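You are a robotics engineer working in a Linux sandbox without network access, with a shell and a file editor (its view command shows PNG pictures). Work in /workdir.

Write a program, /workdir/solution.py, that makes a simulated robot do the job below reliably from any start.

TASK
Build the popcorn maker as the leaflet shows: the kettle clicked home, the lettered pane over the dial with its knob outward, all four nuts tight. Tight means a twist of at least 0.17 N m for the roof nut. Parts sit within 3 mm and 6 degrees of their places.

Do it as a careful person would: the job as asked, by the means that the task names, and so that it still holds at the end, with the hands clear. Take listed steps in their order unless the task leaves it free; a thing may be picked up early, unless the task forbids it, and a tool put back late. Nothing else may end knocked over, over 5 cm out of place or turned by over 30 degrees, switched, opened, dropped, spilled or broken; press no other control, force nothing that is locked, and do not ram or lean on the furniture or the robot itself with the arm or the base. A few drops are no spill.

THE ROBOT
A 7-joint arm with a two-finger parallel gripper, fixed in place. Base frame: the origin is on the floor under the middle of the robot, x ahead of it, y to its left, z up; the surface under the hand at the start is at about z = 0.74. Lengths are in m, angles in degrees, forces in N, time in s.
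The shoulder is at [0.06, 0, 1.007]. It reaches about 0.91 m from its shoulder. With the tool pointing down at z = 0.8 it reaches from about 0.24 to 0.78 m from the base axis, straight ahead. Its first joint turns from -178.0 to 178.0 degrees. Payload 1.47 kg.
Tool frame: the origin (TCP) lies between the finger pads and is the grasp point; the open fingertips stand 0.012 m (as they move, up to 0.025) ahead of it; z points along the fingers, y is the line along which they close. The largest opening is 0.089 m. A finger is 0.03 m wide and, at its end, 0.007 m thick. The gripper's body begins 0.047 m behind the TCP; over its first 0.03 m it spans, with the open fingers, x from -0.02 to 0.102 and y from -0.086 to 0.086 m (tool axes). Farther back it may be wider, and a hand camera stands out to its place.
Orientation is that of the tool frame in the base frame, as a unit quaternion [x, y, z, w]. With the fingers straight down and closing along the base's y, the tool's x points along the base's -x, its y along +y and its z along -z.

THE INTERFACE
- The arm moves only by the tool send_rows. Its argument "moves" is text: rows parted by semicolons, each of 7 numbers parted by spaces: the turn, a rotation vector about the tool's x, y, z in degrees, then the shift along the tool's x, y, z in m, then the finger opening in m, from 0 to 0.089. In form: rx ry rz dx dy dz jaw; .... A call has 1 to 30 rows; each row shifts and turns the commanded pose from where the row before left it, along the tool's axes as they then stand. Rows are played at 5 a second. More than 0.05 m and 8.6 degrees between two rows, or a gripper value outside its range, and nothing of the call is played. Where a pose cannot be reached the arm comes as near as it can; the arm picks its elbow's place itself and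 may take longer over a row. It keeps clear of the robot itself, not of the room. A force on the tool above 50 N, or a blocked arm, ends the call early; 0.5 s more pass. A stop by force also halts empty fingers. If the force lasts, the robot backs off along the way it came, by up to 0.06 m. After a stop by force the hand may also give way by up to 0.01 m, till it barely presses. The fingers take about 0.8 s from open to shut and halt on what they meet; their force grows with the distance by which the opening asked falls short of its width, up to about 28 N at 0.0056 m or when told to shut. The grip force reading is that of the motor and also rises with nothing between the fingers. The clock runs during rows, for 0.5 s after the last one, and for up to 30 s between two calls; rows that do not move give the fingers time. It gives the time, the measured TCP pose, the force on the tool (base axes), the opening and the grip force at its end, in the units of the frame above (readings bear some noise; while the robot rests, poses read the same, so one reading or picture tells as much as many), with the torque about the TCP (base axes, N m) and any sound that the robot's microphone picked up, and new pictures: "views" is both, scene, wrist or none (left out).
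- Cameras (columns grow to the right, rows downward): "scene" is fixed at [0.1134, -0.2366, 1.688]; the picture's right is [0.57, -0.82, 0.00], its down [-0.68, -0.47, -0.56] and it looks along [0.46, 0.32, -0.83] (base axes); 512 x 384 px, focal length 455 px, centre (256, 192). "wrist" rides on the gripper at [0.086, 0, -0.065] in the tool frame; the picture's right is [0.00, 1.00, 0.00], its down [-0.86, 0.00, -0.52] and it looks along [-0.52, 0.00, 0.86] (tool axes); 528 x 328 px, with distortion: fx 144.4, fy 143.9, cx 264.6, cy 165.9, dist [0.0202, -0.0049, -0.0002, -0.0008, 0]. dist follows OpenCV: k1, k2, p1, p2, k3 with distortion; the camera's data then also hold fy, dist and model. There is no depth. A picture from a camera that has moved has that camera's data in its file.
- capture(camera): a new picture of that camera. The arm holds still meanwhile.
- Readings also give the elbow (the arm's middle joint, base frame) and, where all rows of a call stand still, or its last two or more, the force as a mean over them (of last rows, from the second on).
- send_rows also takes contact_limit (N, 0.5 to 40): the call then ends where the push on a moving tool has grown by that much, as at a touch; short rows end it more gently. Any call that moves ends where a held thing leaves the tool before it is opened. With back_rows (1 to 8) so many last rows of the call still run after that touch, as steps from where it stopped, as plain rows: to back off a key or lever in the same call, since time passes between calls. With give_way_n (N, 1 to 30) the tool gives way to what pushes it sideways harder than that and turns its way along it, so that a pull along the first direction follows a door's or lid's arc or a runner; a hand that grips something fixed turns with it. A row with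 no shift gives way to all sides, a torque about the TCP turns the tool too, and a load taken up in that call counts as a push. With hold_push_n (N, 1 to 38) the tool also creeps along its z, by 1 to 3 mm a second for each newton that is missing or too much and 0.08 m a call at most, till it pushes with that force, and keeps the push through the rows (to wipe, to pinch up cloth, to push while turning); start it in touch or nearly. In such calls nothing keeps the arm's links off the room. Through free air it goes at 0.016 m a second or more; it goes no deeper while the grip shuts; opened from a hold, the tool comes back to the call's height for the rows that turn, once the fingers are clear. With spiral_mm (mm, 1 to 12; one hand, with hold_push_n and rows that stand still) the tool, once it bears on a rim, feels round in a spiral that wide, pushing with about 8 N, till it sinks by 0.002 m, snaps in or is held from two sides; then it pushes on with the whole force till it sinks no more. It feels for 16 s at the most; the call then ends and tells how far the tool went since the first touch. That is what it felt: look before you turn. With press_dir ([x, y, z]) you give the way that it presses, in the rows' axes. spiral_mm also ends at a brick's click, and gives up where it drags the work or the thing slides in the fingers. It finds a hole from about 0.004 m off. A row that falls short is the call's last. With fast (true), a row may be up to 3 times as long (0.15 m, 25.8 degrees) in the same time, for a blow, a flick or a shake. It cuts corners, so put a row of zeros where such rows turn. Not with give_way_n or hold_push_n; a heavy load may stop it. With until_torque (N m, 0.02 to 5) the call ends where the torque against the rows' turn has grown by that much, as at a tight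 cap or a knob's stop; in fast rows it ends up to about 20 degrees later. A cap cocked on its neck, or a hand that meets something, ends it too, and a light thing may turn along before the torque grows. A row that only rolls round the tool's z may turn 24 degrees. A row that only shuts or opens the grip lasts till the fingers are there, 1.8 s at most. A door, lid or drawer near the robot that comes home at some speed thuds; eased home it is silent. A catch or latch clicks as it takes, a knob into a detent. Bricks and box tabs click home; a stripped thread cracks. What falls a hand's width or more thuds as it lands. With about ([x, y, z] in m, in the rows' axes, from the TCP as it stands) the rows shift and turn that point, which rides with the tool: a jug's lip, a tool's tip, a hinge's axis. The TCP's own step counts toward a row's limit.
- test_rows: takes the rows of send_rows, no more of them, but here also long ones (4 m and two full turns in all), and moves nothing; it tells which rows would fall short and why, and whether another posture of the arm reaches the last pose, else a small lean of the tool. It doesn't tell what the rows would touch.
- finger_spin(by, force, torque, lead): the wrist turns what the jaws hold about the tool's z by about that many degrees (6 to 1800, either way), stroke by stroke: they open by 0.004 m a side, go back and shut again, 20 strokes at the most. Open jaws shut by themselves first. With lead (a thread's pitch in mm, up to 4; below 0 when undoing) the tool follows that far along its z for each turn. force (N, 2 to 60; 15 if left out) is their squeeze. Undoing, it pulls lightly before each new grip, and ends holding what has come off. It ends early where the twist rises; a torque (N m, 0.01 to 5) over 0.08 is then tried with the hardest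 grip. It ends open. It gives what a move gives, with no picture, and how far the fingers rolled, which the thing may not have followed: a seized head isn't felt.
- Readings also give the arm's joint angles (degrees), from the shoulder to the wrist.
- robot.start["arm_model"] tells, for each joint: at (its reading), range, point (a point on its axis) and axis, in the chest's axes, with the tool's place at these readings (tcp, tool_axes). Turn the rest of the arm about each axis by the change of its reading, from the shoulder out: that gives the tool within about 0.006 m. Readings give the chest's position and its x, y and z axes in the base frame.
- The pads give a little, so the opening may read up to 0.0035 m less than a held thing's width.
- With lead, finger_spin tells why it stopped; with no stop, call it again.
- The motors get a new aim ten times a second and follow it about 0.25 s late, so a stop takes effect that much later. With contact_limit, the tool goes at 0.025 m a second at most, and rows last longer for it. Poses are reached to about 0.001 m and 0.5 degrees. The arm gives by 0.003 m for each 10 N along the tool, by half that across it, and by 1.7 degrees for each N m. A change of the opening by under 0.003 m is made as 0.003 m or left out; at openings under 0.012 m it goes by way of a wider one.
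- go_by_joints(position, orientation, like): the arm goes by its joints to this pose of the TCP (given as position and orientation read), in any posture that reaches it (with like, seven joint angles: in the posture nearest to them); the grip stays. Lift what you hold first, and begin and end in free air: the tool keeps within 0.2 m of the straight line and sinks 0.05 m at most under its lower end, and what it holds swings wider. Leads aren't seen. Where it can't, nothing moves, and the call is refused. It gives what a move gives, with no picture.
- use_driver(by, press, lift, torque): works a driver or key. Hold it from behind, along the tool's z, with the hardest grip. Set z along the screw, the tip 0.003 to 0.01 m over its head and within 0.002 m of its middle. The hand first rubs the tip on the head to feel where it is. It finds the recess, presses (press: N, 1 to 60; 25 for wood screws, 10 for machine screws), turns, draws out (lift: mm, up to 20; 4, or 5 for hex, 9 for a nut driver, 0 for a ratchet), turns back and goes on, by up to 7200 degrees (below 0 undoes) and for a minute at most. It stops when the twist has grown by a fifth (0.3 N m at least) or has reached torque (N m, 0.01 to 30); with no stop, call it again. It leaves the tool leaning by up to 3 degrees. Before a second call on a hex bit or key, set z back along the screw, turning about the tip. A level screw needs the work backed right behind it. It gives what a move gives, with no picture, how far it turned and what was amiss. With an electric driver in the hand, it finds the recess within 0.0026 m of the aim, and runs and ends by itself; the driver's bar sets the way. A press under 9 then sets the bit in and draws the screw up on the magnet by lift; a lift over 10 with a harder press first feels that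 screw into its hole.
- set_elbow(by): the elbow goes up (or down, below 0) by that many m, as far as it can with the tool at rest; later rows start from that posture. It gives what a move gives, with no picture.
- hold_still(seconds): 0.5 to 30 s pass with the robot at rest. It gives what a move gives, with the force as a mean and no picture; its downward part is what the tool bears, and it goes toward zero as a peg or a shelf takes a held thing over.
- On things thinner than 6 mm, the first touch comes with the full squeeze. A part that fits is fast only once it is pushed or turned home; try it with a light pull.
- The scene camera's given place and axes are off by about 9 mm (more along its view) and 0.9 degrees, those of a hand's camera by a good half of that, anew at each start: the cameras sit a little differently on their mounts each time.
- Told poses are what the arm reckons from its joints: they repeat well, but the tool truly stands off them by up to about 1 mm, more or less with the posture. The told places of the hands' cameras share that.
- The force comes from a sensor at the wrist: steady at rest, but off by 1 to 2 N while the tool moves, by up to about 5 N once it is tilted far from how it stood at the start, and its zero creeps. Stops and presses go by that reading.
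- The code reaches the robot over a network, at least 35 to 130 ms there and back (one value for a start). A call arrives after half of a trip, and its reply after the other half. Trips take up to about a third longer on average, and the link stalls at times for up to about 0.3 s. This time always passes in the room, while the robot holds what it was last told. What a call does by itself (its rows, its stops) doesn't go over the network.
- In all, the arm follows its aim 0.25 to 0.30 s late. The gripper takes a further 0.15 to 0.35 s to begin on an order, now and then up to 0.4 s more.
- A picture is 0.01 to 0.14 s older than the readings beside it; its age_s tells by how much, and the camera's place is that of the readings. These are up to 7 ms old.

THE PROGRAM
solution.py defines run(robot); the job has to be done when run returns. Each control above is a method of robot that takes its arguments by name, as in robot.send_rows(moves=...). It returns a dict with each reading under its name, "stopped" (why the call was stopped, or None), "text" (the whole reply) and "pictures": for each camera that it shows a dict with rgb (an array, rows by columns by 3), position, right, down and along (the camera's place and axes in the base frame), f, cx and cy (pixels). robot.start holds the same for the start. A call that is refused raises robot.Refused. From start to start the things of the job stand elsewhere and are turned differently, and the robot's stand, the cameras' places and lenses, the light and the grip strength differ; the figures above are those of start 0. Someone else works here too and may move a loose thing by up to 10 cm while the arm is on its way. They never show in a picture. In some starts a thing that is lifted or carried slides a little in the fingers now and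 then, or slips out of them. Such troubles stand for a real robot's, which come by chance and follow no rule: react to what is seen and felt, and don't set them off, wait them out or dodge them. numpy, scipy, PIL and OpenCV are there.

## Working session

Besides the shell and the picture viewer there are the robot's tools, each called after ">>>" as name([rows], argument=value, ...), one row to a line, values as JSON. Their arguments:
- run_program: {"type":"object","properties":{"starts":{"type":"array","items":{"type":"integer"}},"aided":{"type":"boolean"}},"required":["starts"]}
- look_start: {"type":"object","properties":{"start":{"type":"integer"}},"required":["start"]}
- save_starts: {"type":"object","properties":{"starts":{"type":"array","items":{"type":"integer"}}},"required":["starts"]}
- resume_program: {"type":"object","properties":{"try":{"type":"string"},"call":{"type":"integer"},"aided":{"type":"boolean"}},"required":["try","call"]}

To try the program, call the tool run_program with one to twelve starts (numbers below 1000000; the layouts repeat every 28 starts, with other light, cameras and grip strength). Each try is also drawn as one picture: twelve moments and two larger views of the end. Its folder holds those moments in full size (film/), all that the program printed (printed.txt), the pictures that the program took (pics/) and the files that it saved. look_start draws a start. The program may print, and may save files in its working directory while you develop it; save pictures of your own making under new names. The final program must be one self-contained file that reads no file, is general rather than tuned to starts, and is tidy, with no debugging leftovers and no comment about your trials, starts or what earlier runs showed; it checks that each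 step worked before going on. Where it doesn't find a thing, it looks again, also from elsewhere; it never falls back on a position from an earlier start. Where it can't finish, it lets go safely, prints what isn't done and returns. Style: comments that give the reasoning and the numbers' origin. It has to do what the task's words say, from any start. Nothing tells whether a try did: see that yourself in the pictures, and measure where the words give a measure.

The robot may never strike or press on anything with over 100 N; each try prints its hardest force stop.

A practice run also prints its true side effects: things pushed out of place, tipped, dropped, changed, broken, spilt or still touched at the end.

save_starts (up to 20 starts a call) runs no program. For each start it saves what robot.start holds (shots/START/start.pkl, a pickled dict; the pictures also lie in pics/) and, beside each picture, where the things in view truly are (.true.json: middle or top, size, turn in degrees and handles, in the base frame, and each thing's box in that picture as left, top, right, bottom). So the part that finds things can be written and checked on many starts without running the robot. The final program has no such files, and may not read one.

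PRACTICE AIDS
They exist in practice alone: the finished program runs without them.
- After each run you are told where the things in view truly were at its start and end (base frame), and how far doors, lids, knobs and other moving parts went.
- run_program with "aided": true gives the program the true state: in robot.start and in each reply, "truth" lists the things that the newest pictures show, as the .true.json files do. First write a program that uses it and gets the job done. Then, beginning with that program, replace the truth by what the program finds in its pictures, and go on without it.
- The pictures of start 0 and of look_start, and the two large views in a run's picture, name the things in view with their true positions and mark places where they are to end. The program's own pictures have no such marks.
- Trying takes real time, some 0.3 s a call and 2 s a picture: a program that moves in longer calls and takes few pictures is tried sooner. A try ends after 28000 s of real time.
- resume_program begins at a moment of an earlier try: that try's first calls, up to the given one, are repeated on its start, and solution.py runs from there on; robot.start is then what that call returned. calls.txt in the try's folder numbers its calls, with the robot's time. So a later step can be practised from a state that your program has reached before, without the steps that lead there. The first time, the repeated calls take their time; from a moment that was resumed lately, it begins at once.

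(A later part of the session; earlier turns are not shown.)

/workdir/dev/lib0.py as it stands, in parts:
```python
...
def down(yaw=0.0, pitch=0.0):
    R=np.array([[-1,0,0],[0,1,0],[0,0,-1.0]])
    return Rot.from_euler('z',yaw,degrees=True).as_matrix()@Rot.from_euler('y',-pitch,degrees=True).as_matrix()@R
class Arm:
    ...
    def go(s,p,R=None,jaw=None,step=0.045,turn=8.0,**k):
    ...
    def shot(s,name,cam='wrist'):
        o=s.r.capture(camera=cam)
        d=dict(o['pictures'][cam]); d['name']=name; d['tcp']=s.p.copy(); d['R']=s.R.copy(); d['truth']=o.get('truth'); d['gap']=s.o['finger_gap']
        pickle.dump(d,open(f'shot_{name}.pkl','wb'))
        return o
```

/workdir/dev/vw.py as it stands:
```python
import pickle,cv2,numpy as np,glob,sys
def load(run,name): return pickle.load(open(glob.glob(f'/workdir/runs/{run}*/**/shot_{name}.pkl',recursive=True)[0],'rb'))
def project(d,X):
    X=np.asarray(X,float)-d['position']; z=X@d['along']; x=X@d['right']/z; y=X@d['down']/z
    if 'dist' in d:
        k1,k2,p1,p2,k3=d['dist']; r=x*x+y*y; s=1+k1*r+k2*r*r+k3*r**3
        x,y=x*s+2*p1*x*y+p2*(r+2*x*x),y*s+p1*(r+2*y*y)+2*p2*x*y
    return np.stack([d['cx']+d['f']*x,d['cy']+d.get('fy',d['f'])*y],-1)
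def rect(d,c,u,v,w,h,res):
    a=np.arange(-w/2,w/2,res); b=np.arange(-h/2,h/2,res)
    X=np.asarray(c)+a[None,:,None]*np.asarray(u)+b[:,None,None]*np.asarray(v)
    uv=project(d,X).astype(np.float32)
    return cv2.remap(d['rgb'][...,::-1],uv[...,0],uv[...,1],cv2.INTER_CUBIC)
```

View /workdir/tmp/a.png

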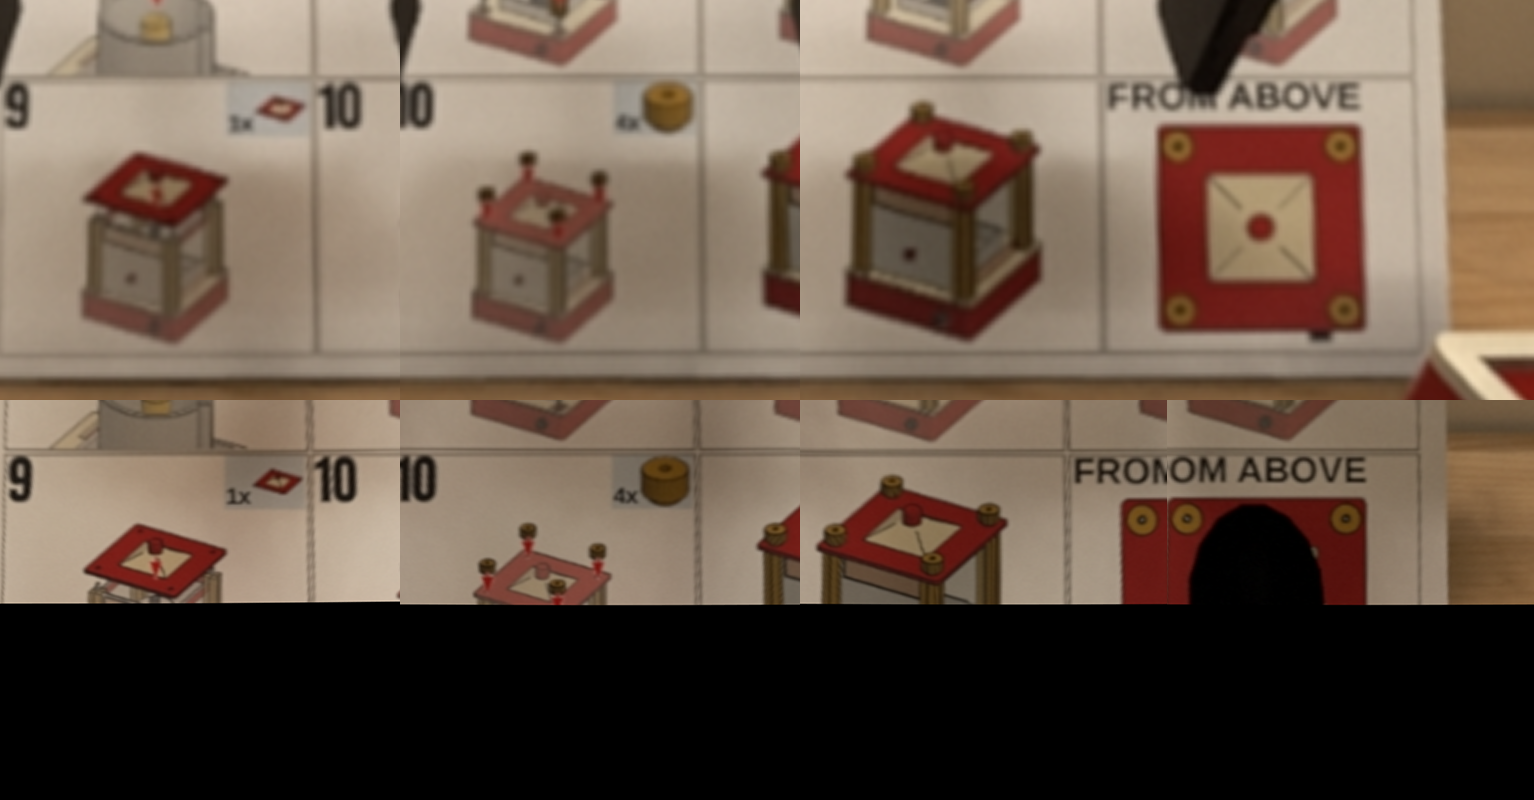

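View /workdir/runs/004_start2/film.png

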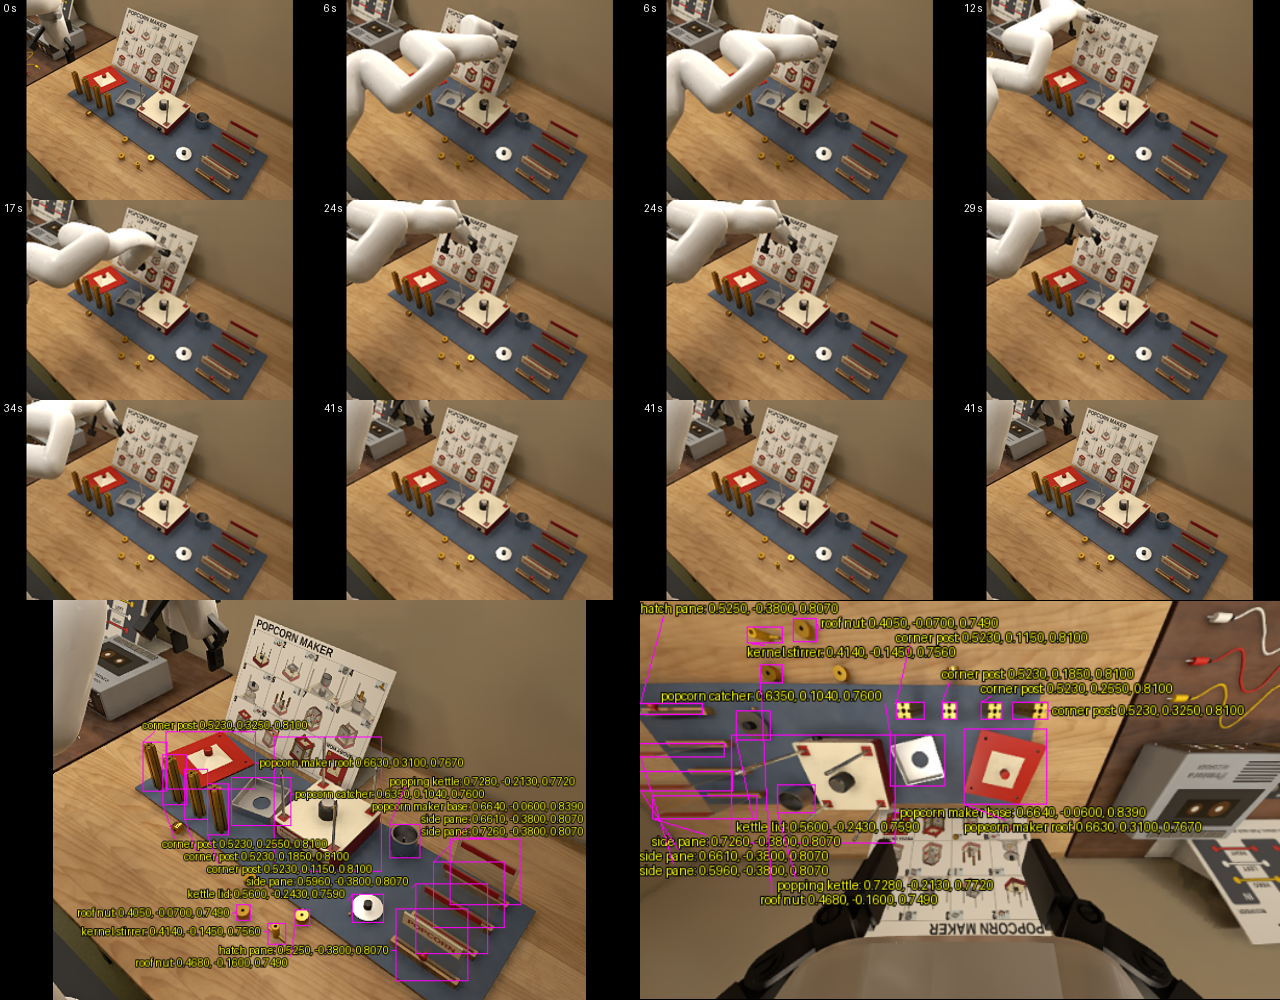

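```bash
cd /workdir; cat > dev/e2.py <<'E'
CAM=np.array([0.086,0,-0.065])
def run(robot):
    a=Arm(robot)
    def cam(name,c,yaw=0,pitch=0,safe=0.99):
        R=down(yaw,pitch); p=np.array(c)-R@CAM
        a.go([a.p[0],a.p[1],max(a.p[2],safe)]); a.go([p[0],p[1],max(p[2],safe)],R); a.go(p,R); a.shot(name)
    a.go([0.45,0.0,1.05],down())
    cam('base_top',[0.64,-0.06,1.03])
    cam('base_top90',[0.668,-0.09,1.03],90)
    cam('base_topm90',[0.668,-0.03,1.03],-90)
    cam('base_top180',[0.70,-0.06,1.03],170)
    a.go(a.p,down(80)); a.go(a.p,down(0))
    cam('base_in',[0.62,-0.06,0.93],0)
    cam('base_front',[0.44,-0.06,0.86],0,20)
    cam('rod',[0.57,-0.126,1.015],0)
    cam('catcher',[0.61,0.104,0.93])
    cam('catcher2',[0.58,0.104,0.965])
    cam('roof',[0.63,0.31,0.92])
    cam('post_top',[0.515,0.255,0.955])
    cam('post_top2',[0.47,0.255,0.96])
    cam('post_side',[0.38,0.22,0.86],0,20)
    cam('nut_side',[0.42,0.22,0.85],0,-10)
    cam('nut',[0.395,-0.07,0.845])
    cam('nut2',[0.33,-0.07,0.845])
    cam('stir',[0.404,-0.145,0.86])
    cam('stir2',[0.34,-0.145,0.845])
    cam('lid',[0.55,-0.243,0.88])
    cam('lid2',[0.48,-0.243,0.86])
    cam('kettle',[0.72,-0.213,0.96])
    cam('kettle2',[0.655,-0.23,0.92])
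    cam('pane_front',[0.40,-0.38,0.87],0,20)
    cam('pane_top',[0.52,-0.38,0.96],0)
    cam('pane_top2',[0.63,-0.38,0.96],0)
    cam('pane_top3',[0.63,-0.33,0.96],-90)
    a.go([a.p[0],a.p[1],1.1])
    c=robot.start['pictures']['scene']
    p=c['position']+0.42*c['along']
    for k,y in enumerate([-60,30,120]):
        a.go(p,down(y)); a.shot(f'grip{k}','scene')
    a.go(p,down(120),jaw=0.0); a.shot('grip3','scene'); a.shot('closed')
E
cat dev/lib0.py dev/e2.py > solution.py
```

```text
(no output)
```

>>> run_program(starts=[2])

```text
start 2: the program ran to its end; ended at 128 s after 117 calls; force stops 0; side effects: none; picture: runs/005_start2/film.png
truly, at the start (base frame, m): popcorn maker base middle [0.664, -0.06, 0.839], turned -90.0 degrees; popcorn catcher middle [0.635, 0.104, 0.76], turned -76.0 degrees; kernel stirrer middle [0.414, -0.145, 0.756], turned -92.0 degrees; kettle lid middle [0.56, -0.243, 0.759], turned 16.0 degrees; corner post middle [0.523, 0.325, 0.81], turned -90.0 degrees; corner post middle [0.523, 0.255, 0.81], turned -90.0 degrees; corner post middle [0.523, 0.185, 0.81], turned -90.0 degrees; corner post middle [0.523, 0.115, 0.81], turned -90.0 degrees; side pane middle [0.726, -0.38, 0.807], turned -90.0 degrees; side pane middle [0.661, -0.38, 0.807], turned -90.0 degrees; side pane middle [0.596, -0.38, 0.807], turned -90.0 degrees; hatch pane middle [0.525, -0.38, 0.807], turned -90.0 degrees; popcorn maker roof middle [0.663, 0.31, 0.767], turned -103.0 degrees; popping kettle middle [0.728, -0.213, 0.772], turned 158.0 degrees; roof nut middle [0.468, -0.16, 0.749], turned -46.0 degrees; roof nut middle [0.405, -0.07, 0.749], turned -68.0 degrees
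truly, at the end (base frame, m): popcorn maker base middle [0.664, -0.06, 0.839], turned -90.0 degrees; popcorn catcher middle [0.635, 0.104, 0.76], turned -76.0 degrees; kernel stirrer middle [0.414, -0.145, 0.756], turned -92.0 degrees; kettle lid middle [0.56, -0.243, 0.759], turned 16.0 degrees; corner post middle [0.523, 0.325, 0.81], turned -90.0 degrees; corner post middle [0.523, 0.255, 0.81], turned -90.0 degrees; corner post middle [0.523, 0.185, 0.81], turned -90.0 degrees; corner post middle [0.523, 0.115, 0.81], turned -90.0 degrees; side pane middle [0.726, -0.38, 0.807], turned -90.0 degrees; side pane middle [0.661, -0.38, 0.807], turned -90.0 degrees; side pane middle [0.596, -0.38, 0.807], turned -90.0 degrees; hatch pane middle [0.525, -0.38, 0.807], turned -90.0 degrees; popcorn maker roof middle [0.663, 0.31, 0.767], turned -103.0 degrees; popping kettle middle [0.728, -0.213, 0.772], turned 158.0 degrees; roof nut middle [0.468, -0.16, 0.749], turned -46.0 degrees; roof nut middle [0.467, -0.026, 0.749], turned 39.0 degrees
 ] err [-34.9   5.3  -0.4] 0.43 None [157.0, -57.0, -164.8, 27.6, -12.9, 95.8, 164.0] [-0.2, 0.1, 0.2] 102.3
go [ 0.741 -0.23   0.855] err [-1.2 -0.1  2. ] 0.28 None [156.2, -72.0, -154.8, 23.4, -23.7, 86.7, 166.1] [0.2, 0.2, 1.1] 103.7
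go [ 0.7398 -0.2301  0.99  ] err [  -0.2    1.6 -134.5] 0.26 None [156.6, -71.1, -157.8, 24.8, -20.9, 85.9, 165.8] [0.0, 0.3, 0.5] 104.8
go [ 0.503 -0.38   0.99 ] err [ 0.5 -0.5  0.6] 0.32 None [84.6, -18.1, -123.6, 105.0, -2.5, 49.7, 138.9] [0.0, 1.0, 0.4] 108.0
go [ 0.503  -0.38    0.8383] err [0.1 1.  0.1] 0.2 None [93.5, -31.1, -134.9, 115.1, -13.5, 28.6, 142.7] [-0.6, 0.3, 0.3] 110.2
go [ 0.5031 -0.379   0.99  ] err [ 0.  -0.5  0.3] 0.11 None [83.1, -18.4, -122.1, 105.4, -2.6, 49.4, 139.0] [-0.2, 0.7, 0.2] 111.8
go [ 0.606 -0.38   0.99 ] err [-0.1  0.6  0.2] 0.28 None [127.1, -49.5, -138.8, 48.1, -29.9, 90.3, 156.6] [0.0, 0.4, 0.1] 113.2
go [ 0.606 -0.38   0.895] err [-0.9 -0.4 -0.4] 0.41 None [122.8, -50.0, -140.6, 64.3, -30.2, 75.4, 158.7] [0.1, 0.2, 0.3] 114.6
go [ 0.6051 -0.3804  0.99  ] err [ 0.8 -0.3 -0.6] 0.16 None [127.7, -50.0, -139.3, 47.0, -30.0, 90.9, 155.8] [-0.5, 0.3, 0.0] 116.0
go [ 0.716 -0.38   0.99 ] err [-89.4   0.3  -0.3] 0.28 None [139.7, -61.9, -143.2, 20.9, -32.7, 100.9, 152.0] [-0.3, 0.2, 0.5] 117.1
go [ 0.716 -0.38   0.895] err [-86.7   1.7  90.7] 0.34 None [139.4, -60.6, -146.2, 24.0, -29.6, 99.0, 152.4] [-0.1, 0.2, 0.0] 118.2
go [ 0.6293 -0.3783  0.99  ] err [-1.3  0.5 -0.3] 0.11 None [140.0, -60.9, -146.9, 22.5, -29.1, 99.9, 152.0] [0.0, 0.3, 0.6] 119.3
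go [ 0.63  -0.416  0.99 ] err [-2.1 35.3 -0.3] 82.78 None [140.0, -61.0, -147.3, 22.2, -29.0, 99.6, 159.0] [-0.6, 0.3, 0.4] 120.4
go [ 0.63  -0.416  0.895] err [-2.8 23.6 69. ] 61.18 None [143.5, -56.1, -174.6, 33.0, -4.3, 91.0, 175.3] [-0.4, 0.1, 0.4] 121.8
go [ 0.6272 -0.3924  1.1   ] err [  -1.     1.  -125.5] 0.16 None [144.4, -63.3, -174.7, 17.9, -4.6, 98.7, 174.9] [-0.7, 0.2, 0.5] 122.9
go [ 0.3084 -0.3165  1.2686] err [ 285.2  -69.6 -264.6] 28.79 None [144.5, -71.6, -174.2, -3.8, -5.7, 112.2, 175.4] [-0.3, 0.5, 0.3] 124.2
go [ 0.3084 -0.3165  1.2686] err [ 278.8  -69.  -256.8] 59.44 None [144.2, -70.8, -174.0, -3.9, -5.9, 113.5, 173.3] [-0.4, 0.8, -0.1] 125.1
go [ 0.3084 -0.3165  1.2686] err [ 273.3  -67.8 -249.6] 145.43 None [144.1, -70.2, -173.7, -4.2, -6.2, 114.7, 169.1] [-0.3, 0.5, 0.1] 126.1
go [ 0.3084 -0.3165  1.2686] err [ 267.4  -67.6 -240.8] 141.68 None [144.1, -69.1, -169.2, -3.8, -10.8, 115.7, 165.2] [-0.3, 0.0, 0.8] 127.6
```

```bash
cd /workdir; cut -c1-170 runs/005_start2/printed.txt | head -75
```

```text
go [0.45 0.   1.05] err [ 0.1 -0.5 -0.4] 0.16 None [19.0, -18.1, -16.5, 120.9, -5.0, 76.5, -175.6] [0.3, 0.3, -0.1] 1.8
go [ 4.5010e-01 -5.0000e-04  1.0496e+00] err [ 0.4  0.  -0.1] 0.16 None [19.0, -18.0, -16.4, 120.9, -5.2, 76.5, -175.4] [0.2, 0.2, 0.1] 2.7
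go [ 0.726 -0.06   0.99 ] err [ 0.2 -1.1  0.7] 0.11 None [155.0, -54.4, -127.6, 43.7, -40.2, 94.5, -171.8] [0.3, 0.2, 0.0] 5.8
go [ 0.726 -0.06   0.965] err [-0.3  1.1  0.1] 0.11 None [151.6, -54.0, -126.4, 50.9, -40.6, 89.9, -169.8] [0.1, 0.1, -0.2] 6.8
go [ 0.7257 -0.0589  0.99  ] err [ 0.4 -0.6  0. ] 0.0 None [154.6, -54.6, -126.5, 44.1, -41.1, 94.5, -171.3] [0.5, 0.0, 0.7] 7.9
go [ 0.668 -0.004  0.99 ] err [ 47.2 -46.5  -1. ] 75.41 None [146.8, -74.0, -73.9, 50.1, -87.5, 112.3, -174.9] [0.4, 0.2, 0.5] 10.2
go [ 0.668 -0.004  0.965] err [ 47.  -46.2  23.1] 74.94 None [146.7, -74.1, -73.9, 50.3, -87.4, 112.2, -175.4] [0.0, 0.0, 0.4] 11.1
go [ 0.715  -0.0502  0.99  ] err [0.  0.1 0.2] 0.0 None [147.0, -73.8, -73.9, 49.8, -87.4, 112.3, -175.5] [0.3, 0.1, 0.3] 12.1
go [ 0.668 -0.116  0.99 ] err [-0.3  0.8  0.9] 0.33 None [131.1, -77.0, -68.8, 66.3, -85.8, 114.8, -69.3] [-0.2, -0.1, 0.4] 15.5
go [ 0.668 -0.116  0.965] err [ 0.7 -0.   0.4] 0.28 None [128.6, -79.6, -69.9, 71.0, -86.5, 112.1, -68.0] [0.5, 0.1, 0.3] 16.4
go [ 0.6687 -0.116   0.99  ] err [-0.9 -0.8 -0.9] 0.16 None [130.0, -76.9, -69.4, 67.6, -85.2, 113.7, -69.1] [0.0, -0.2, 0.3] 17.4
go [ 0.6153 -0.0451  0.99  ] err [ 1.2 -0.2  0.5] 0.49 None [124.1, -77.6, -67.3, 86.5, -78.3, 113.0, 45.8] [-0.1, -0.4, -0.4] 20.6
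go [ 0.6153 -0.0451  0.965 ] err [-0.1  1.4  0.4] 0.42 None [122.8, -80.8, -68.1, 89.8, -79.9, 111.5, 46.1] [-0.2, 0.4, 0.5] 21.5
go [ 0.6152 -0.0437  0.9654] err [-0.3 -0.9 -0.6] 0.28 None [121.1, -76.2, -72.4, 90.1, -75.6, 107.1, 135.8] [0.0, 0.3, 0.4] 24.6
go [ 0.6149 -0.0446  0.9648] err [-0.4 -0.4  0.4] 0.98 None [171.2, -16.8, -175.5, 95.9, -0.6, 67.4, 175.1] [0.3, 0.4, 0.3] 27.3
go [ 0.6145 -0.045   0.99  ] err [ 0.5 -0.1 -0.3] 0.11 None [170.0, -16.2, -174.1, 92.8, -1.0, 71.2, 175.4] [0.1, 0.5, 0.2] 28.9
go [ 0.706 -0.06   0.99 ] err [-31.1   2.3   0.7] 0.8 None [171.2, -30.0, -175.2, 72.3, -2.1, 78.0, 175.1] [-0.2, 0.5, 0.1] 31.0
go [ 0.706 -0.06   0.865] err [-0.1 -1.5 -1.4] 0.77 None [171.2, -41.1, -175.2, 75.4, -3.2, 63.7, 175.5] [0.0, -0.1, 0.0] 32.4
go [ 0.7059 -0.0615  0.99  ] err [0.2 0.4 1.7] 0.36 None [171.0, -38.3, -173.9, 59.2, -3.5, 82.5, 175.5] [-0.1, -0.1, 0.4] 33.9
go [ 0.543 -0.06   0.99 ] err [ 0.6  4.7 -0.9] 0.84 None [148.4, 11.5, -156.5, 131.2, 10.5, 40.0, 166.2] [-0.1, 0.4, 0.0] 36.1
go [ 0.543  -0.06    0.8283] err [-0.  -0.8  0.6] 0.52 None [142.0, -8.8, -150.8, 141.7, -6.8, 11.0, 176.3] [0.5, -0.2, 0.2] 37.8
go [ 0.543  -0.0608  0.99  ] err [-0.1 -0.2  0.8] 0.38 None [132.1, 13.6, -142.0, 130.8, 17.3, 41.1, 159.4] [0.5, 0.4, 0.5] 39.3
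go [ 0.656 -0.126  0.99 ] err [ 0.1 -0.8 -2.2] 0.51 None [150.2, -29.9, -154.8, 75.5, -12.6, 77.6, 175.3] [0.3, 0.0, -0.1] 40.7
go [ 0.656 -0.126  0.95 ] err [0.2 0.9 0.9] 0.5 None [148.6, -30.1, -153.8, 82.0, -13.6, 70.7, 175.7] [0.2, 0.1, 0.1] 41.7
go [ 0.6562 -0.1251  0.99  ] err [-0.7 -0.3 -0.3] 0.0 None [150.1, -28.9, -155.1, 77.0, -12.1, 76.3, 174.7] [0.1, 0.1, -0.5] 42.7
go [0.696 0.104 0.99 ] err [ -26.9 -155.6    0.5] 0.78 None [171.5, -27.9, -175.0, 75.7, -2.3, 76.3, 175.7] [-0.1, 0.1, 0.0] 44.7
go [0.696 0.104 0.865] err [ -24.5 -142.3  112.9] 1.93 None [171.6, -28.4, -173.8, 77.1, -2.2, 74.4, 175.9] [0.1, 0.0, 0.4] 45.7
go [ 0.6715 -0.0383  0.99  ] err [ 0.   0.3 -0.2] 0.0 None [171.3, -28.2, -173.3, 75.4, -2.4, 76.3, 176.0] [-0.1, 0.4, 0.1] 46.7
go [0.666 0.104 0.99 ] err [   4.8 -132.4   -0.2] 2.82 None [173.5, -27.9, -175.5, 75.8, -0.5, 76.1, 175.3] [0.1, 0.1, 0.0] 47.8
go [0.666 0.104 0.9  ] err [   4.3 -125.8   84.7] 3.16 None [173.7, -27.7, -175.0, 77.0, -0.8, 75.1, 175.6] [0.0, 0.0, 0.3] 48.8
go [ 0.6703 -0.0218  0.99  ] err [-0.3 -0.1  0.1] 0.16 None [173.6, -27.6, -174.8, 76.2, -0.9, 76.0, 175.7] [-0.2, 0.0, 0.2] 49.7
go [0.716 0.31  0.99 ] err [-4.450e+01 -3.234e+02 -2.000e-01] 3.91 None [173.6, -27.9, -174.0, 75.8, -0.6, 76.0, 175.8] [0.0, 0.2, 0.5] 50.7
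go [0.716 0.31  0.855] err [ -43.4 -314.6  130.8] 4.84 None [173.8, -28.1, -173.2, 76.3, -0.9, 75.3, 175.8] [0.2, -0.3, 0.5] 51.6
go [ 0.6726 -0.0046  0.99  ] err [-0.4  0.   0. ] 0.0 None [173.7, -28.0, -173.1, 75.7, -0.9, 76.0, 175.8] [0.6, 0.0, 0.4] 52.5
go [0.601 0.255 0.99 ] err [  69.7 -255.8    0. ] 4.84 None [173.8, -27.6, -172.8, 76.4, -1.0, 75.7, 176.2] [0.4, -0.2, 0.2] 53.4
go [0.601 0.255 0.89 ] err [  66.8 -249.1   95.9] 5.59 None [173.6, -27.0, -172.1, 78.0, -0.6, 74.7, 176.1] [0.1, 0.1, 0.4] 54.2
go [0.6678 0.0059 0.99  ] err [0.  0.2 0.6] 0.11 None [173.5, -26.9, -171.9, 77.4, -0.6, 75.3, 176.1] [0.0, 0.3, 0.2] 55.2
go [0.556 0.255 0.99 ] err [ 1.079e+02 -2.424e+02 -1.000e-01] 6.3 None [173.3, -25.7, -171.3, 79.4, -0.4, 74.3, 176.0] [0.3, 0.1, 0.4] 56.1
go [0.556 0.255 0.895] err [ 104.  -236.    91.5] 6.9 None [173.3, -25.2, -170.7, 80.8, -0.2, 73.8, 176.0] [-0.1, 0.1, 0.1] 57.0
go [0.66  0.019 0.99 ] err [-0.5  0.2 -0.5] 0.11 None [173.2, -25.2, -170.5, 80.3, -0.2, 74.3, 176.1] [-0.2, 0.2, 0.1] 58.0
go [0.483 0.22  0.99 ] err [ 168.9 -194.2   -0.5] 19.7 None [174.9, -22.4, -172.3, 84.6, 1.2, 71.6, 175.3] [-0.2, 0.5, 0.3] 58.8
go [0.483  0.22   0.8283] err [ 162.9 -188.5  156. ] 19.53 None [174.8, -20.9, -171.8, 87.8, 1.5, 69.6, 175.6] [0.1, 0.7, 0.3] 59.6
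go [0.6459 0.0315 0.99  ] err [-0.1  0.  -0.4] 0.11 None [174.6, -20.8, -171.5, 87.0, 1.4, 70.4, 175.6] [0.1, 0.2, 0.0] 60.6
go [0.4934 0.22   0.99  ] err [ 145.  -183.1    0. ] 14.42 None [174.3, -19.6, -170.9, 88.7, 1.8, 70.2, 175.5] [0.1, -0.1, 0.5] 61.6
go [0.4934 0.22   0.7711] err [ 140.4 -179.2  211.7] 14.32 None [174.3, -18.8, -170.5, 90.9, 1.8, 68.8, 175.8] [0.0, 0.0, 0.3] 62.4
go [0.6338 0.0408 0.99  ] err [ 0.1 -0.1 -0.3] 0.11 None [174.0, -18.6, -170.1, 90.1, 1.7, 69.8, 176.0] [-0.1, 0.3, 0.3] 63.4
go [ 0.481 -0.07   0.99 ] err [ 0.4 -0.3  1. ] 0.2 None [132.8, 11.0, -144.7, 122.5, 6.9, 66.7, 164.7] [0.1, 0.4, 0.1] 65.2
go [ 0.481 -0.07   0.78 ] err [-0.6  0.3 -0.5] 0.43 None [154.0, -12.3, -164.0, 137.7, -6.3, 30.9, 175.0] [0.1, -0.1, 0.4] 66.9
go [ 0.4804 -0.0697  0.99  ] err [-0.5  0.8  0.1] 0.51 None [130.3, 11.9, -142.4, 123.1, 7.9, 66.6, 164.1] [0.1, 0.2, 0.1] 68.7
go [ 0.416 -0.07   0.99 ] err [-0.1 -0.1 -0.1] 0.11 None [127.1, 27.3, -144.0, 133.9, 16.7, 69.6, 153.8] [0.0, 0.3, 0.6] 69.9
go [ 0.416 -0.07   0.78 ] err [-0.2 -0.1  0.3] 0.16 None [117.5, -3.4, -129.5, 151.0, -5.8, 27.1, 173.0] [0.2, 0.1, 0.1] 71.7
go [ 0.4158 -0.0701  0.99  ] err [-0.1 -0.2 -0.9] 0.11 None [125.2, 27.9, -142.5, 134.1, 17.7, 69.7, 152.9] [0.0, 0.4, -0.3] 73.5
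go [ 0.49  -0.145  0.99 ] err [-0.8  1.   0. ] 0.47 None [113.7, 5.5, -133.9, 117.3, 4.4, 66.9, 158.2] [0.1, -0.1, 0.2] 75.5
go [ 0.49  -0.145  0.795] err [ 0.1 -1.6  0. ] 0.41 None [122.5, -17.4, -141.5, 131.3, -18.9, 36.2, 174.8] [-0.1, 0.2, 0.3] 78.0
go [ 0.4901 -0.1466  0.99  ] err [ 0.9 -0.5 -0.6] 0.0 None [116.0, 5.1, -136.1, 117.3, 3.5, 66.3, 158.2] [-0.4, 0.1, 0.5] 80.5
go [ 0.426 -0.145  0.99 ] err [-0.6  1.1  0. ] 0.56 None [117.2, 19.8, -143.3, 129.0, 13.1, 67.7, 147.4] [-0.2, 0.2, 0.3] 81.5
go [ 0.426 -0.145  0.78 ] err [-0.7 -1.2  0.8] 0.73 None [115.8, -9.2, -138.8, 144.4, -13.4, 29.5, 168.1] [0.4, 0.6, 0.5] 83.2
go [ 0.4253 -0.1462  0.99  ] err [-0.9 -0.8 -0.8] 0.49 None [115.6, 20.4, -141.8, 129.2, 12.9, 67.4, 146.7] [0.2, 0.7, 0.3] 84.9
go [ 0.636 -0.243  0.99 ] err [ 0.  -0.7 -1.1] 0.43 None [131.9, -37.4, -140.0, 68.7, -23.0, 81.9, 168.9] [-0.1, 0.3, 0.3] 86.8
go [ 0.636 -0.243  0.815] err [ 0.1 -0.4  0.7] 0.38 None [130.5, -45.4, -144.0, 85.4, -29.4, 58.7, 174.2] [-0.1, 0.5, 0.8] 89.1
go [ 0.6361 -0.2434  0.99  ] err [ 0.1  0.5 -1. ] 0.11 None [131.6, -37.1, -139.7, 69.3, -23.3, 81.4, 169.6] [0.5, 0.3, -0.7] 90.7
go [ 0.566 -0.243  0.99 ] err [ 0.7 -0.5  1. ] 0.26 None [117.2, -22.8, -134.4, 90.6, -16.9, 73.7, 165.2] [0.0, 0.1, 0.4] 92.6
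go [ 0.566 -0.243  0.795] err [-0.1 -0.6  0.3] 0.5 None [122.6, -35.7, -144.2, 105.2, -27.2, 47.7, 172.2] [0.0, 0.3, 0.6] 95.0
go [ 0.5659 -0.2436  0.99  ] err [ 0.6  1.1 -1. ] 0.16 None [118.4, -22.0, -136.3, 91.4, -15.4, 72.8, 164.8] [0.0, -0.3, -0.4] 96.8
go [ 0.806 -0.213  0.99 ] err [-102.3  -11.8   -2.8] 0.28 None [155.9, -57.0, -161.8, 28.3, -15.1, 96.0, 164.6] [-0.2, 0.3, 0.4] 99.3
go [ 0.806 -0.213  0.895] err [-98.5 -11.1  88.9] 0.2 None [157.6, -61.3, -162.5, 20.7, -15.3, 98.8, 163.9] [0.0, 0.4, 0.1] 100.3
go [ 0.7075 -0.2241  0.99  ] err [-1.7 -0.5  0. ] 0.41 None [157.0, -57.0, -164.8, 27.6, -12.9, 95.8, 164.0] [-0.1, 0.1, 0.2] 101.4
go [ 0.741 -0.23   0.99 ] err [-34.9   5.3  -0.4] 0.43 None [157.0, -57.0, -164.8, 27.6, -12.9, 95.8, 164.0] [-0.2, 0.1, 0.2] 102.3
go [ 0.741 -0.23   0.855] err [-1.2 -0.1  2. ] 0.28 None [156.2, -72.0, -154.8, 23.4, -23.7, 86.7, 166.1] [0.2, 0.2, 1.1] 103.7
go [ 0.7398 -0.2301  0.99  ] err [  -0.2    1.6 -134.5] 0.26 None [156.6, -71.1, -157.8, 24.8, -20.9, 85.9, 165.8] [0.0, 0.3, 0.5] 104.8
go [ 0.503 -0.38   0.99 ] err [ 0.5 -0.5  0.6] 0.32 None [84.6, -18.1, -123.6, 105.0, -2.5, 49.7, 138.9] [0.0, 1.0, 0.4] 108.0
go [ 0.503  -0.38    0.8383] err [0.1 1.  0.1] 0.2 None [93.5, -31.1, -134.9, 115.1, -13.5, 28.6, 142.7] [-0.6, 0.3, 0.3] 110.2
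go [ 0.5031 -0.379   0.99  ] err [ 0.  -0.5  0.3] 0.11 None [83.1, -18.4, -122.1, 105.4, -2.6, 49.4, 139.0] [-0.2, 0.7, 0.2] 111.8
go [ 0.606 -0.38   0.99 ] err [-0.1  0.6  0.2] 0.28 None [127.1, -49.5, -138.8, 48.1, -29.9, 90.3, 156.6] [0.0, 0.4, 0.1] 113.2
go [ 0.606 -0.38   0.895] err [-0.9 -0.4 -0.4] 0.41 None [122.8, -50.0, -140.6, 64.3, -30.2, 75.4, 158.7] [0.1, 0.2, 0.3] 114.6
```

View /workdir/runs/005_start2/film.png

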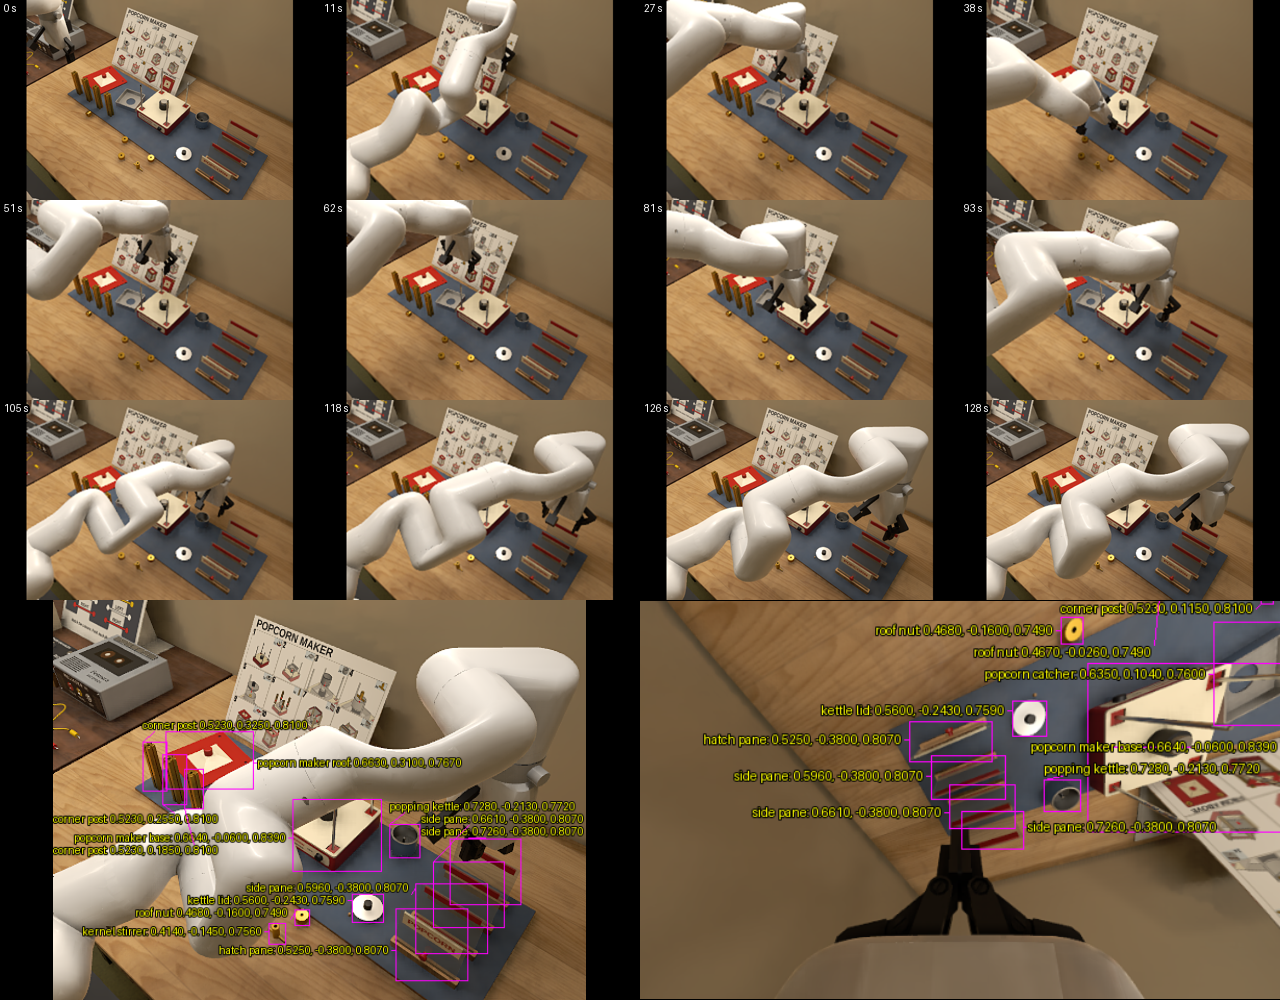

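```bash
cd /workdir; cat >> dev/vw.py <<'E'
def crop(d,X,half,scale=None,size=500):
    uv=project(d,X); s=size/(2*half)
    M=np.array([[s,0,size/2-s*uv[0]],[0,s,size/2-s*uv[1]]])
    return cv2.warpAffine(np.ascontiguousarray(d['rgb'][...,::-1]),M,(size,size),flags=cv2.INTER_CUBIC)
def grid(ims,n):
    ims=list(ims)
    while len(ims)%n: ims.append(np.zeros_like(ims[0]))
    return np.vstack([np.hstack(ims[i:i+n]) for i in range(0,len(ims),n)])
E
cat > tmp/q.py <<'E'
import sys; sys.path.insert(0,'dev')
from vw import *
L=[('base_top',[.668,-.06,.8],100),('base_in',[.668,-.06,.82],60),('base_front',[.6,-.06,.82],120),('base_in',[.602,-.126,.795],30),('rod',[.602,-.126,.92],30),('pane_front',[.525,-.38,.8],110),('pane_top',[.55,-.38,.82],120),('nut2',[.405,-.07,.75],40),('stir',[.414,-.145,.756],40),('stir2',[.414,-.145,.756],40),('lid2',[.56,-.243,.76],60),('kettle2',[.728,-.213,.78],40)]
cv2.imwrite('tmp/a.png',grid([crop(load('005',n),X,h,size=450) for n,X,h in L],4))
E
python3 tmp/q.py
```

```text
(no output)
```

View /workdir/tmp/a.png

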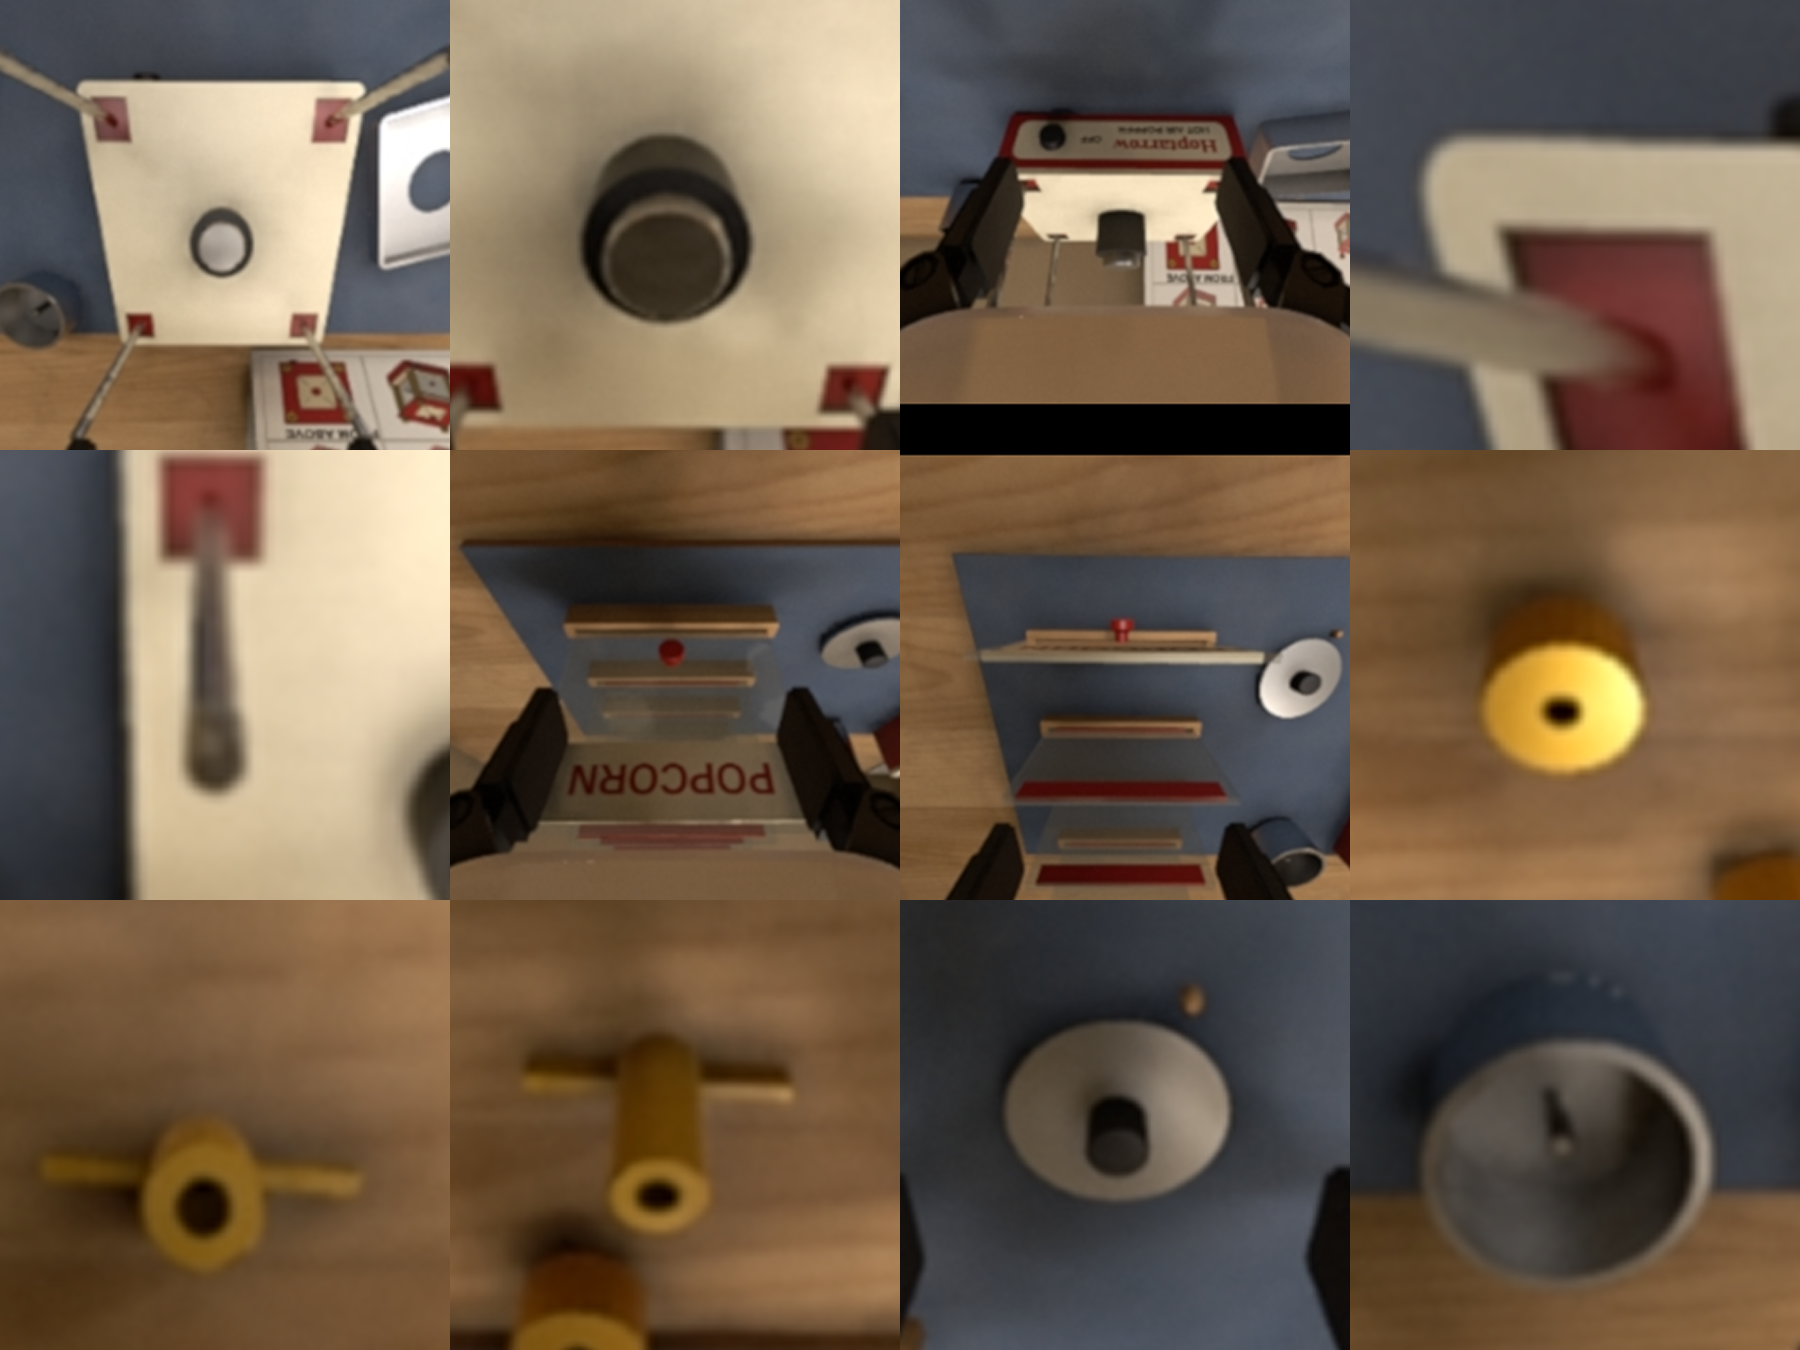

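```bash
cd /workdir; cat > dev/kin.py <<'E'
import numpy as np, pickle
from scipy.spatial.transform import Rotation as Rot
def rot(axis,deg):
    a=np.asarray(axis,float); a=a/np.linalg.norm(a); t=np.radians(deg)
    K=np.array([[0,-a[2],a[1]],[a[2],0,-a[0]],[-a[1],a[0],0]])
    return np.eye(3)+np.sin(t)*K+(1-np.cos(t))*K@K
class Kin:
    def __init__(s,start):
        m=start['arm_model']; s.at=np.array(m['at']); s.lim=np.array(m['range'])
        C=np.array(start['chest axes']).T; c=np.array(start['chest position'])
        s.pt=np.array(m['point'])@C.T+c; s.ax=np.array(m['axis'])@C.T
        s.tcp=C@m['tcp']+c; s.R=C@np.array(m['tool_axes']).T
    def fk(s,q):
        R=np.eye(3); t=np.zeros(3); P=[];A=[]
        for p,a,d in zip(s.pt,s.ax,np.asarray(q)-s.at):
            P.append(R@p+t); A.append(R@a)
            Q=rot(a,d); t=t+R@(p-Q@p); R=R@Q
        return R@s.tcp+t,R@s.R,np.array(P),np.array(A)
    def ik(s,p,R,q,it=60):
        q=np.array(q,float)
        for _ in range(it):
            x,Q,P,A=s.fk(q)
            e=np.r_[p-x,0.3*Rot.from_matrix(R@Q.T).as_rotvec()]
            if np.linalg.norm(e)<1e-4: break
            J=np.vstack([np.cross(A,x-P).T,0.3*A.T])
            dq=J.T@np.linalg.solve(J@J.T+1e-4*np.eye(6),e)
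            q=np.clip(q+np.degrees(dq)*min(1,0.3/np.abs(dq).max()),s.lim[:,0],s.lim[:,1])
        return q,np.linalg.norm(e)
E
cat > tmp/q.py <<'E'
import sys; sys.path.insert(0,'dev')
from kin import *
from lib0 import down
st=pickle.load(open('shots/2/start.pkl','rb')); k=Kin(st)
print(np.round(k.fk(np.zeros(7))[2],4),np.round(k.fk(np.zeros(7))[3],3),k.fk(np.zeros(7))[:2])
for q,p in [([131.1, -77.0, -68.8, 66.3, -85.8, 114.8, -69.3],[0.668,-0.116,0.99]),([156.2, -72.0, -154.8, 23.4, -23.7, 86.7, 166.1],[0.7398,-0.2301,0.857]),([23.6, 63.8, 1.4, 37.3, -39.9, 32.9, -131.8],[0.8728,0.315,0.9976]),([139.7, -61.9, -143.2, 20.9, -32.7, 100.9, 152.0],[.6266,-.38,.99])]:
    x,Q,P,A=k.fk(q); print(x-p, np.linalg.norm(P[4]-P[0]))
for z in [0.76,0.8,0.86,0.93,0.96,1.0,1.04,1.08]:
    row=[]
    for pitch in [0,5,10,15,20,30,45,60]:
        q=[0,20,0,80,0,60,0]
        for r in np.arange(0.6,1.1,0.005):
            R=rot([0,1,0],-pitch)@down(180)
            q,e=k.ik(np.array([r,0,z]),R,q)
            if e>2e-4: break
        row.append(round(r-0.005,3))
    print(z,row)
E
python3 tmp/q.py
```

```text
[[ 6.0000e-02  2.0000e-04  1.0070e+00]
 [ 6.0000e-02  2.0000e-04  1.0070e+00]
 [ 5.9900e-02  2.0000e-04  1.3000e+00]
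 [ 1.1240e-01  2.0000e-04  1.3000e+00]
 [ 3.4900e-02  2.0000e-04  1.6425e+00]
 [ 3.4900e-02  2.0000e-04  1.6425e+00]
 [-4.1200e-02  2.0000e-04  1.7395e+00]] [[ 0.     0.     1.   ]
 [-0.001  1.     0.   ]
 [-0.     0.     1.   ]
 [-0.001  1.     0.   ]
 [-0.    -0.     1.   ]
 [-0.001  1.     0.   ]
 [-0.    -0.     1.   ]] (array([-4.12143139e-02,  2.49424473e-04,  1.88929577e+00]), array([[-9.99999964e-01,  6.93809118e-04, -1.71216637e-05],
       [-6.93778752e-04, -9.99999924e-01, -2.32124952e-05],
       [-1.70977186e-05, -2.30806291e-05,  1.00000005e+00]]))
[-9.57180998e-06  1.01521013e-03  4.97390310e-04] 0.6032374437171032
[-0.0003893   0.00072225 -0.00075485] 0.648862670023874
[-0.00064377  0.00176756  0.00023499] 0.6437704881272232
[ 0.00035499  0.00085487 -0.00045122] 0.6487670991630317
0.76 [np.float64(0.785), np.float64(0.805), np.float64(0.825), np.float64(0.845), np.float64(0.86), np.float64(0.89), np.float64(0.92), np.float64(0.93)]
0.8 [np.float64(0.78), np.float64(0.805), np.float64(0.825), np.float64(0.845), np.float64(0.86), np.float64(0.895), np.float64(0.93), np.float64(0.94)]
0.86 [np.float64(0.775), np.float64(0.795), np.float64(0.82), np.float64(0.84), np.float64(0.86), np.float64(0.895), np.float64(0.935), np.float64(0.95)]
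0.93 [np.float64(0.76), np.float64(0.785), np.float64(0.805), np.float64(0.83), np.float64(0.85), np.float64(0.89), np.float64(0.935), np.float64(0.96)]
0.96 [np.float64(0.75), np.float64(0.775), np.float64(0.8), np.float64(0.82), np.float64(0.845), np.float64(0.885), np.float64(0.93), np.float64(0.96)]
1.0 [np.float64(0.735), np.float64(0.76), np.float64(0.785), np.float64(0.81), np.float64(0.83), np.float64(0.875), np.float64(0.925), np.float64(0.955)]
1.04 [np.float64(0.72), np.float64(0.745), np.float64(0.77), np.float64(0.795), np.float64(0.815), np.float64(0.86), np.float64(0.915), np.float64(0.95)]
1.08 [np.float64(0.7), np.float64(0.725), np.float64(0.75), np.float64(0.775), np.float64(0.8), np.float64(0.845), np.float64(0.905), np.float64(0.945)]
```

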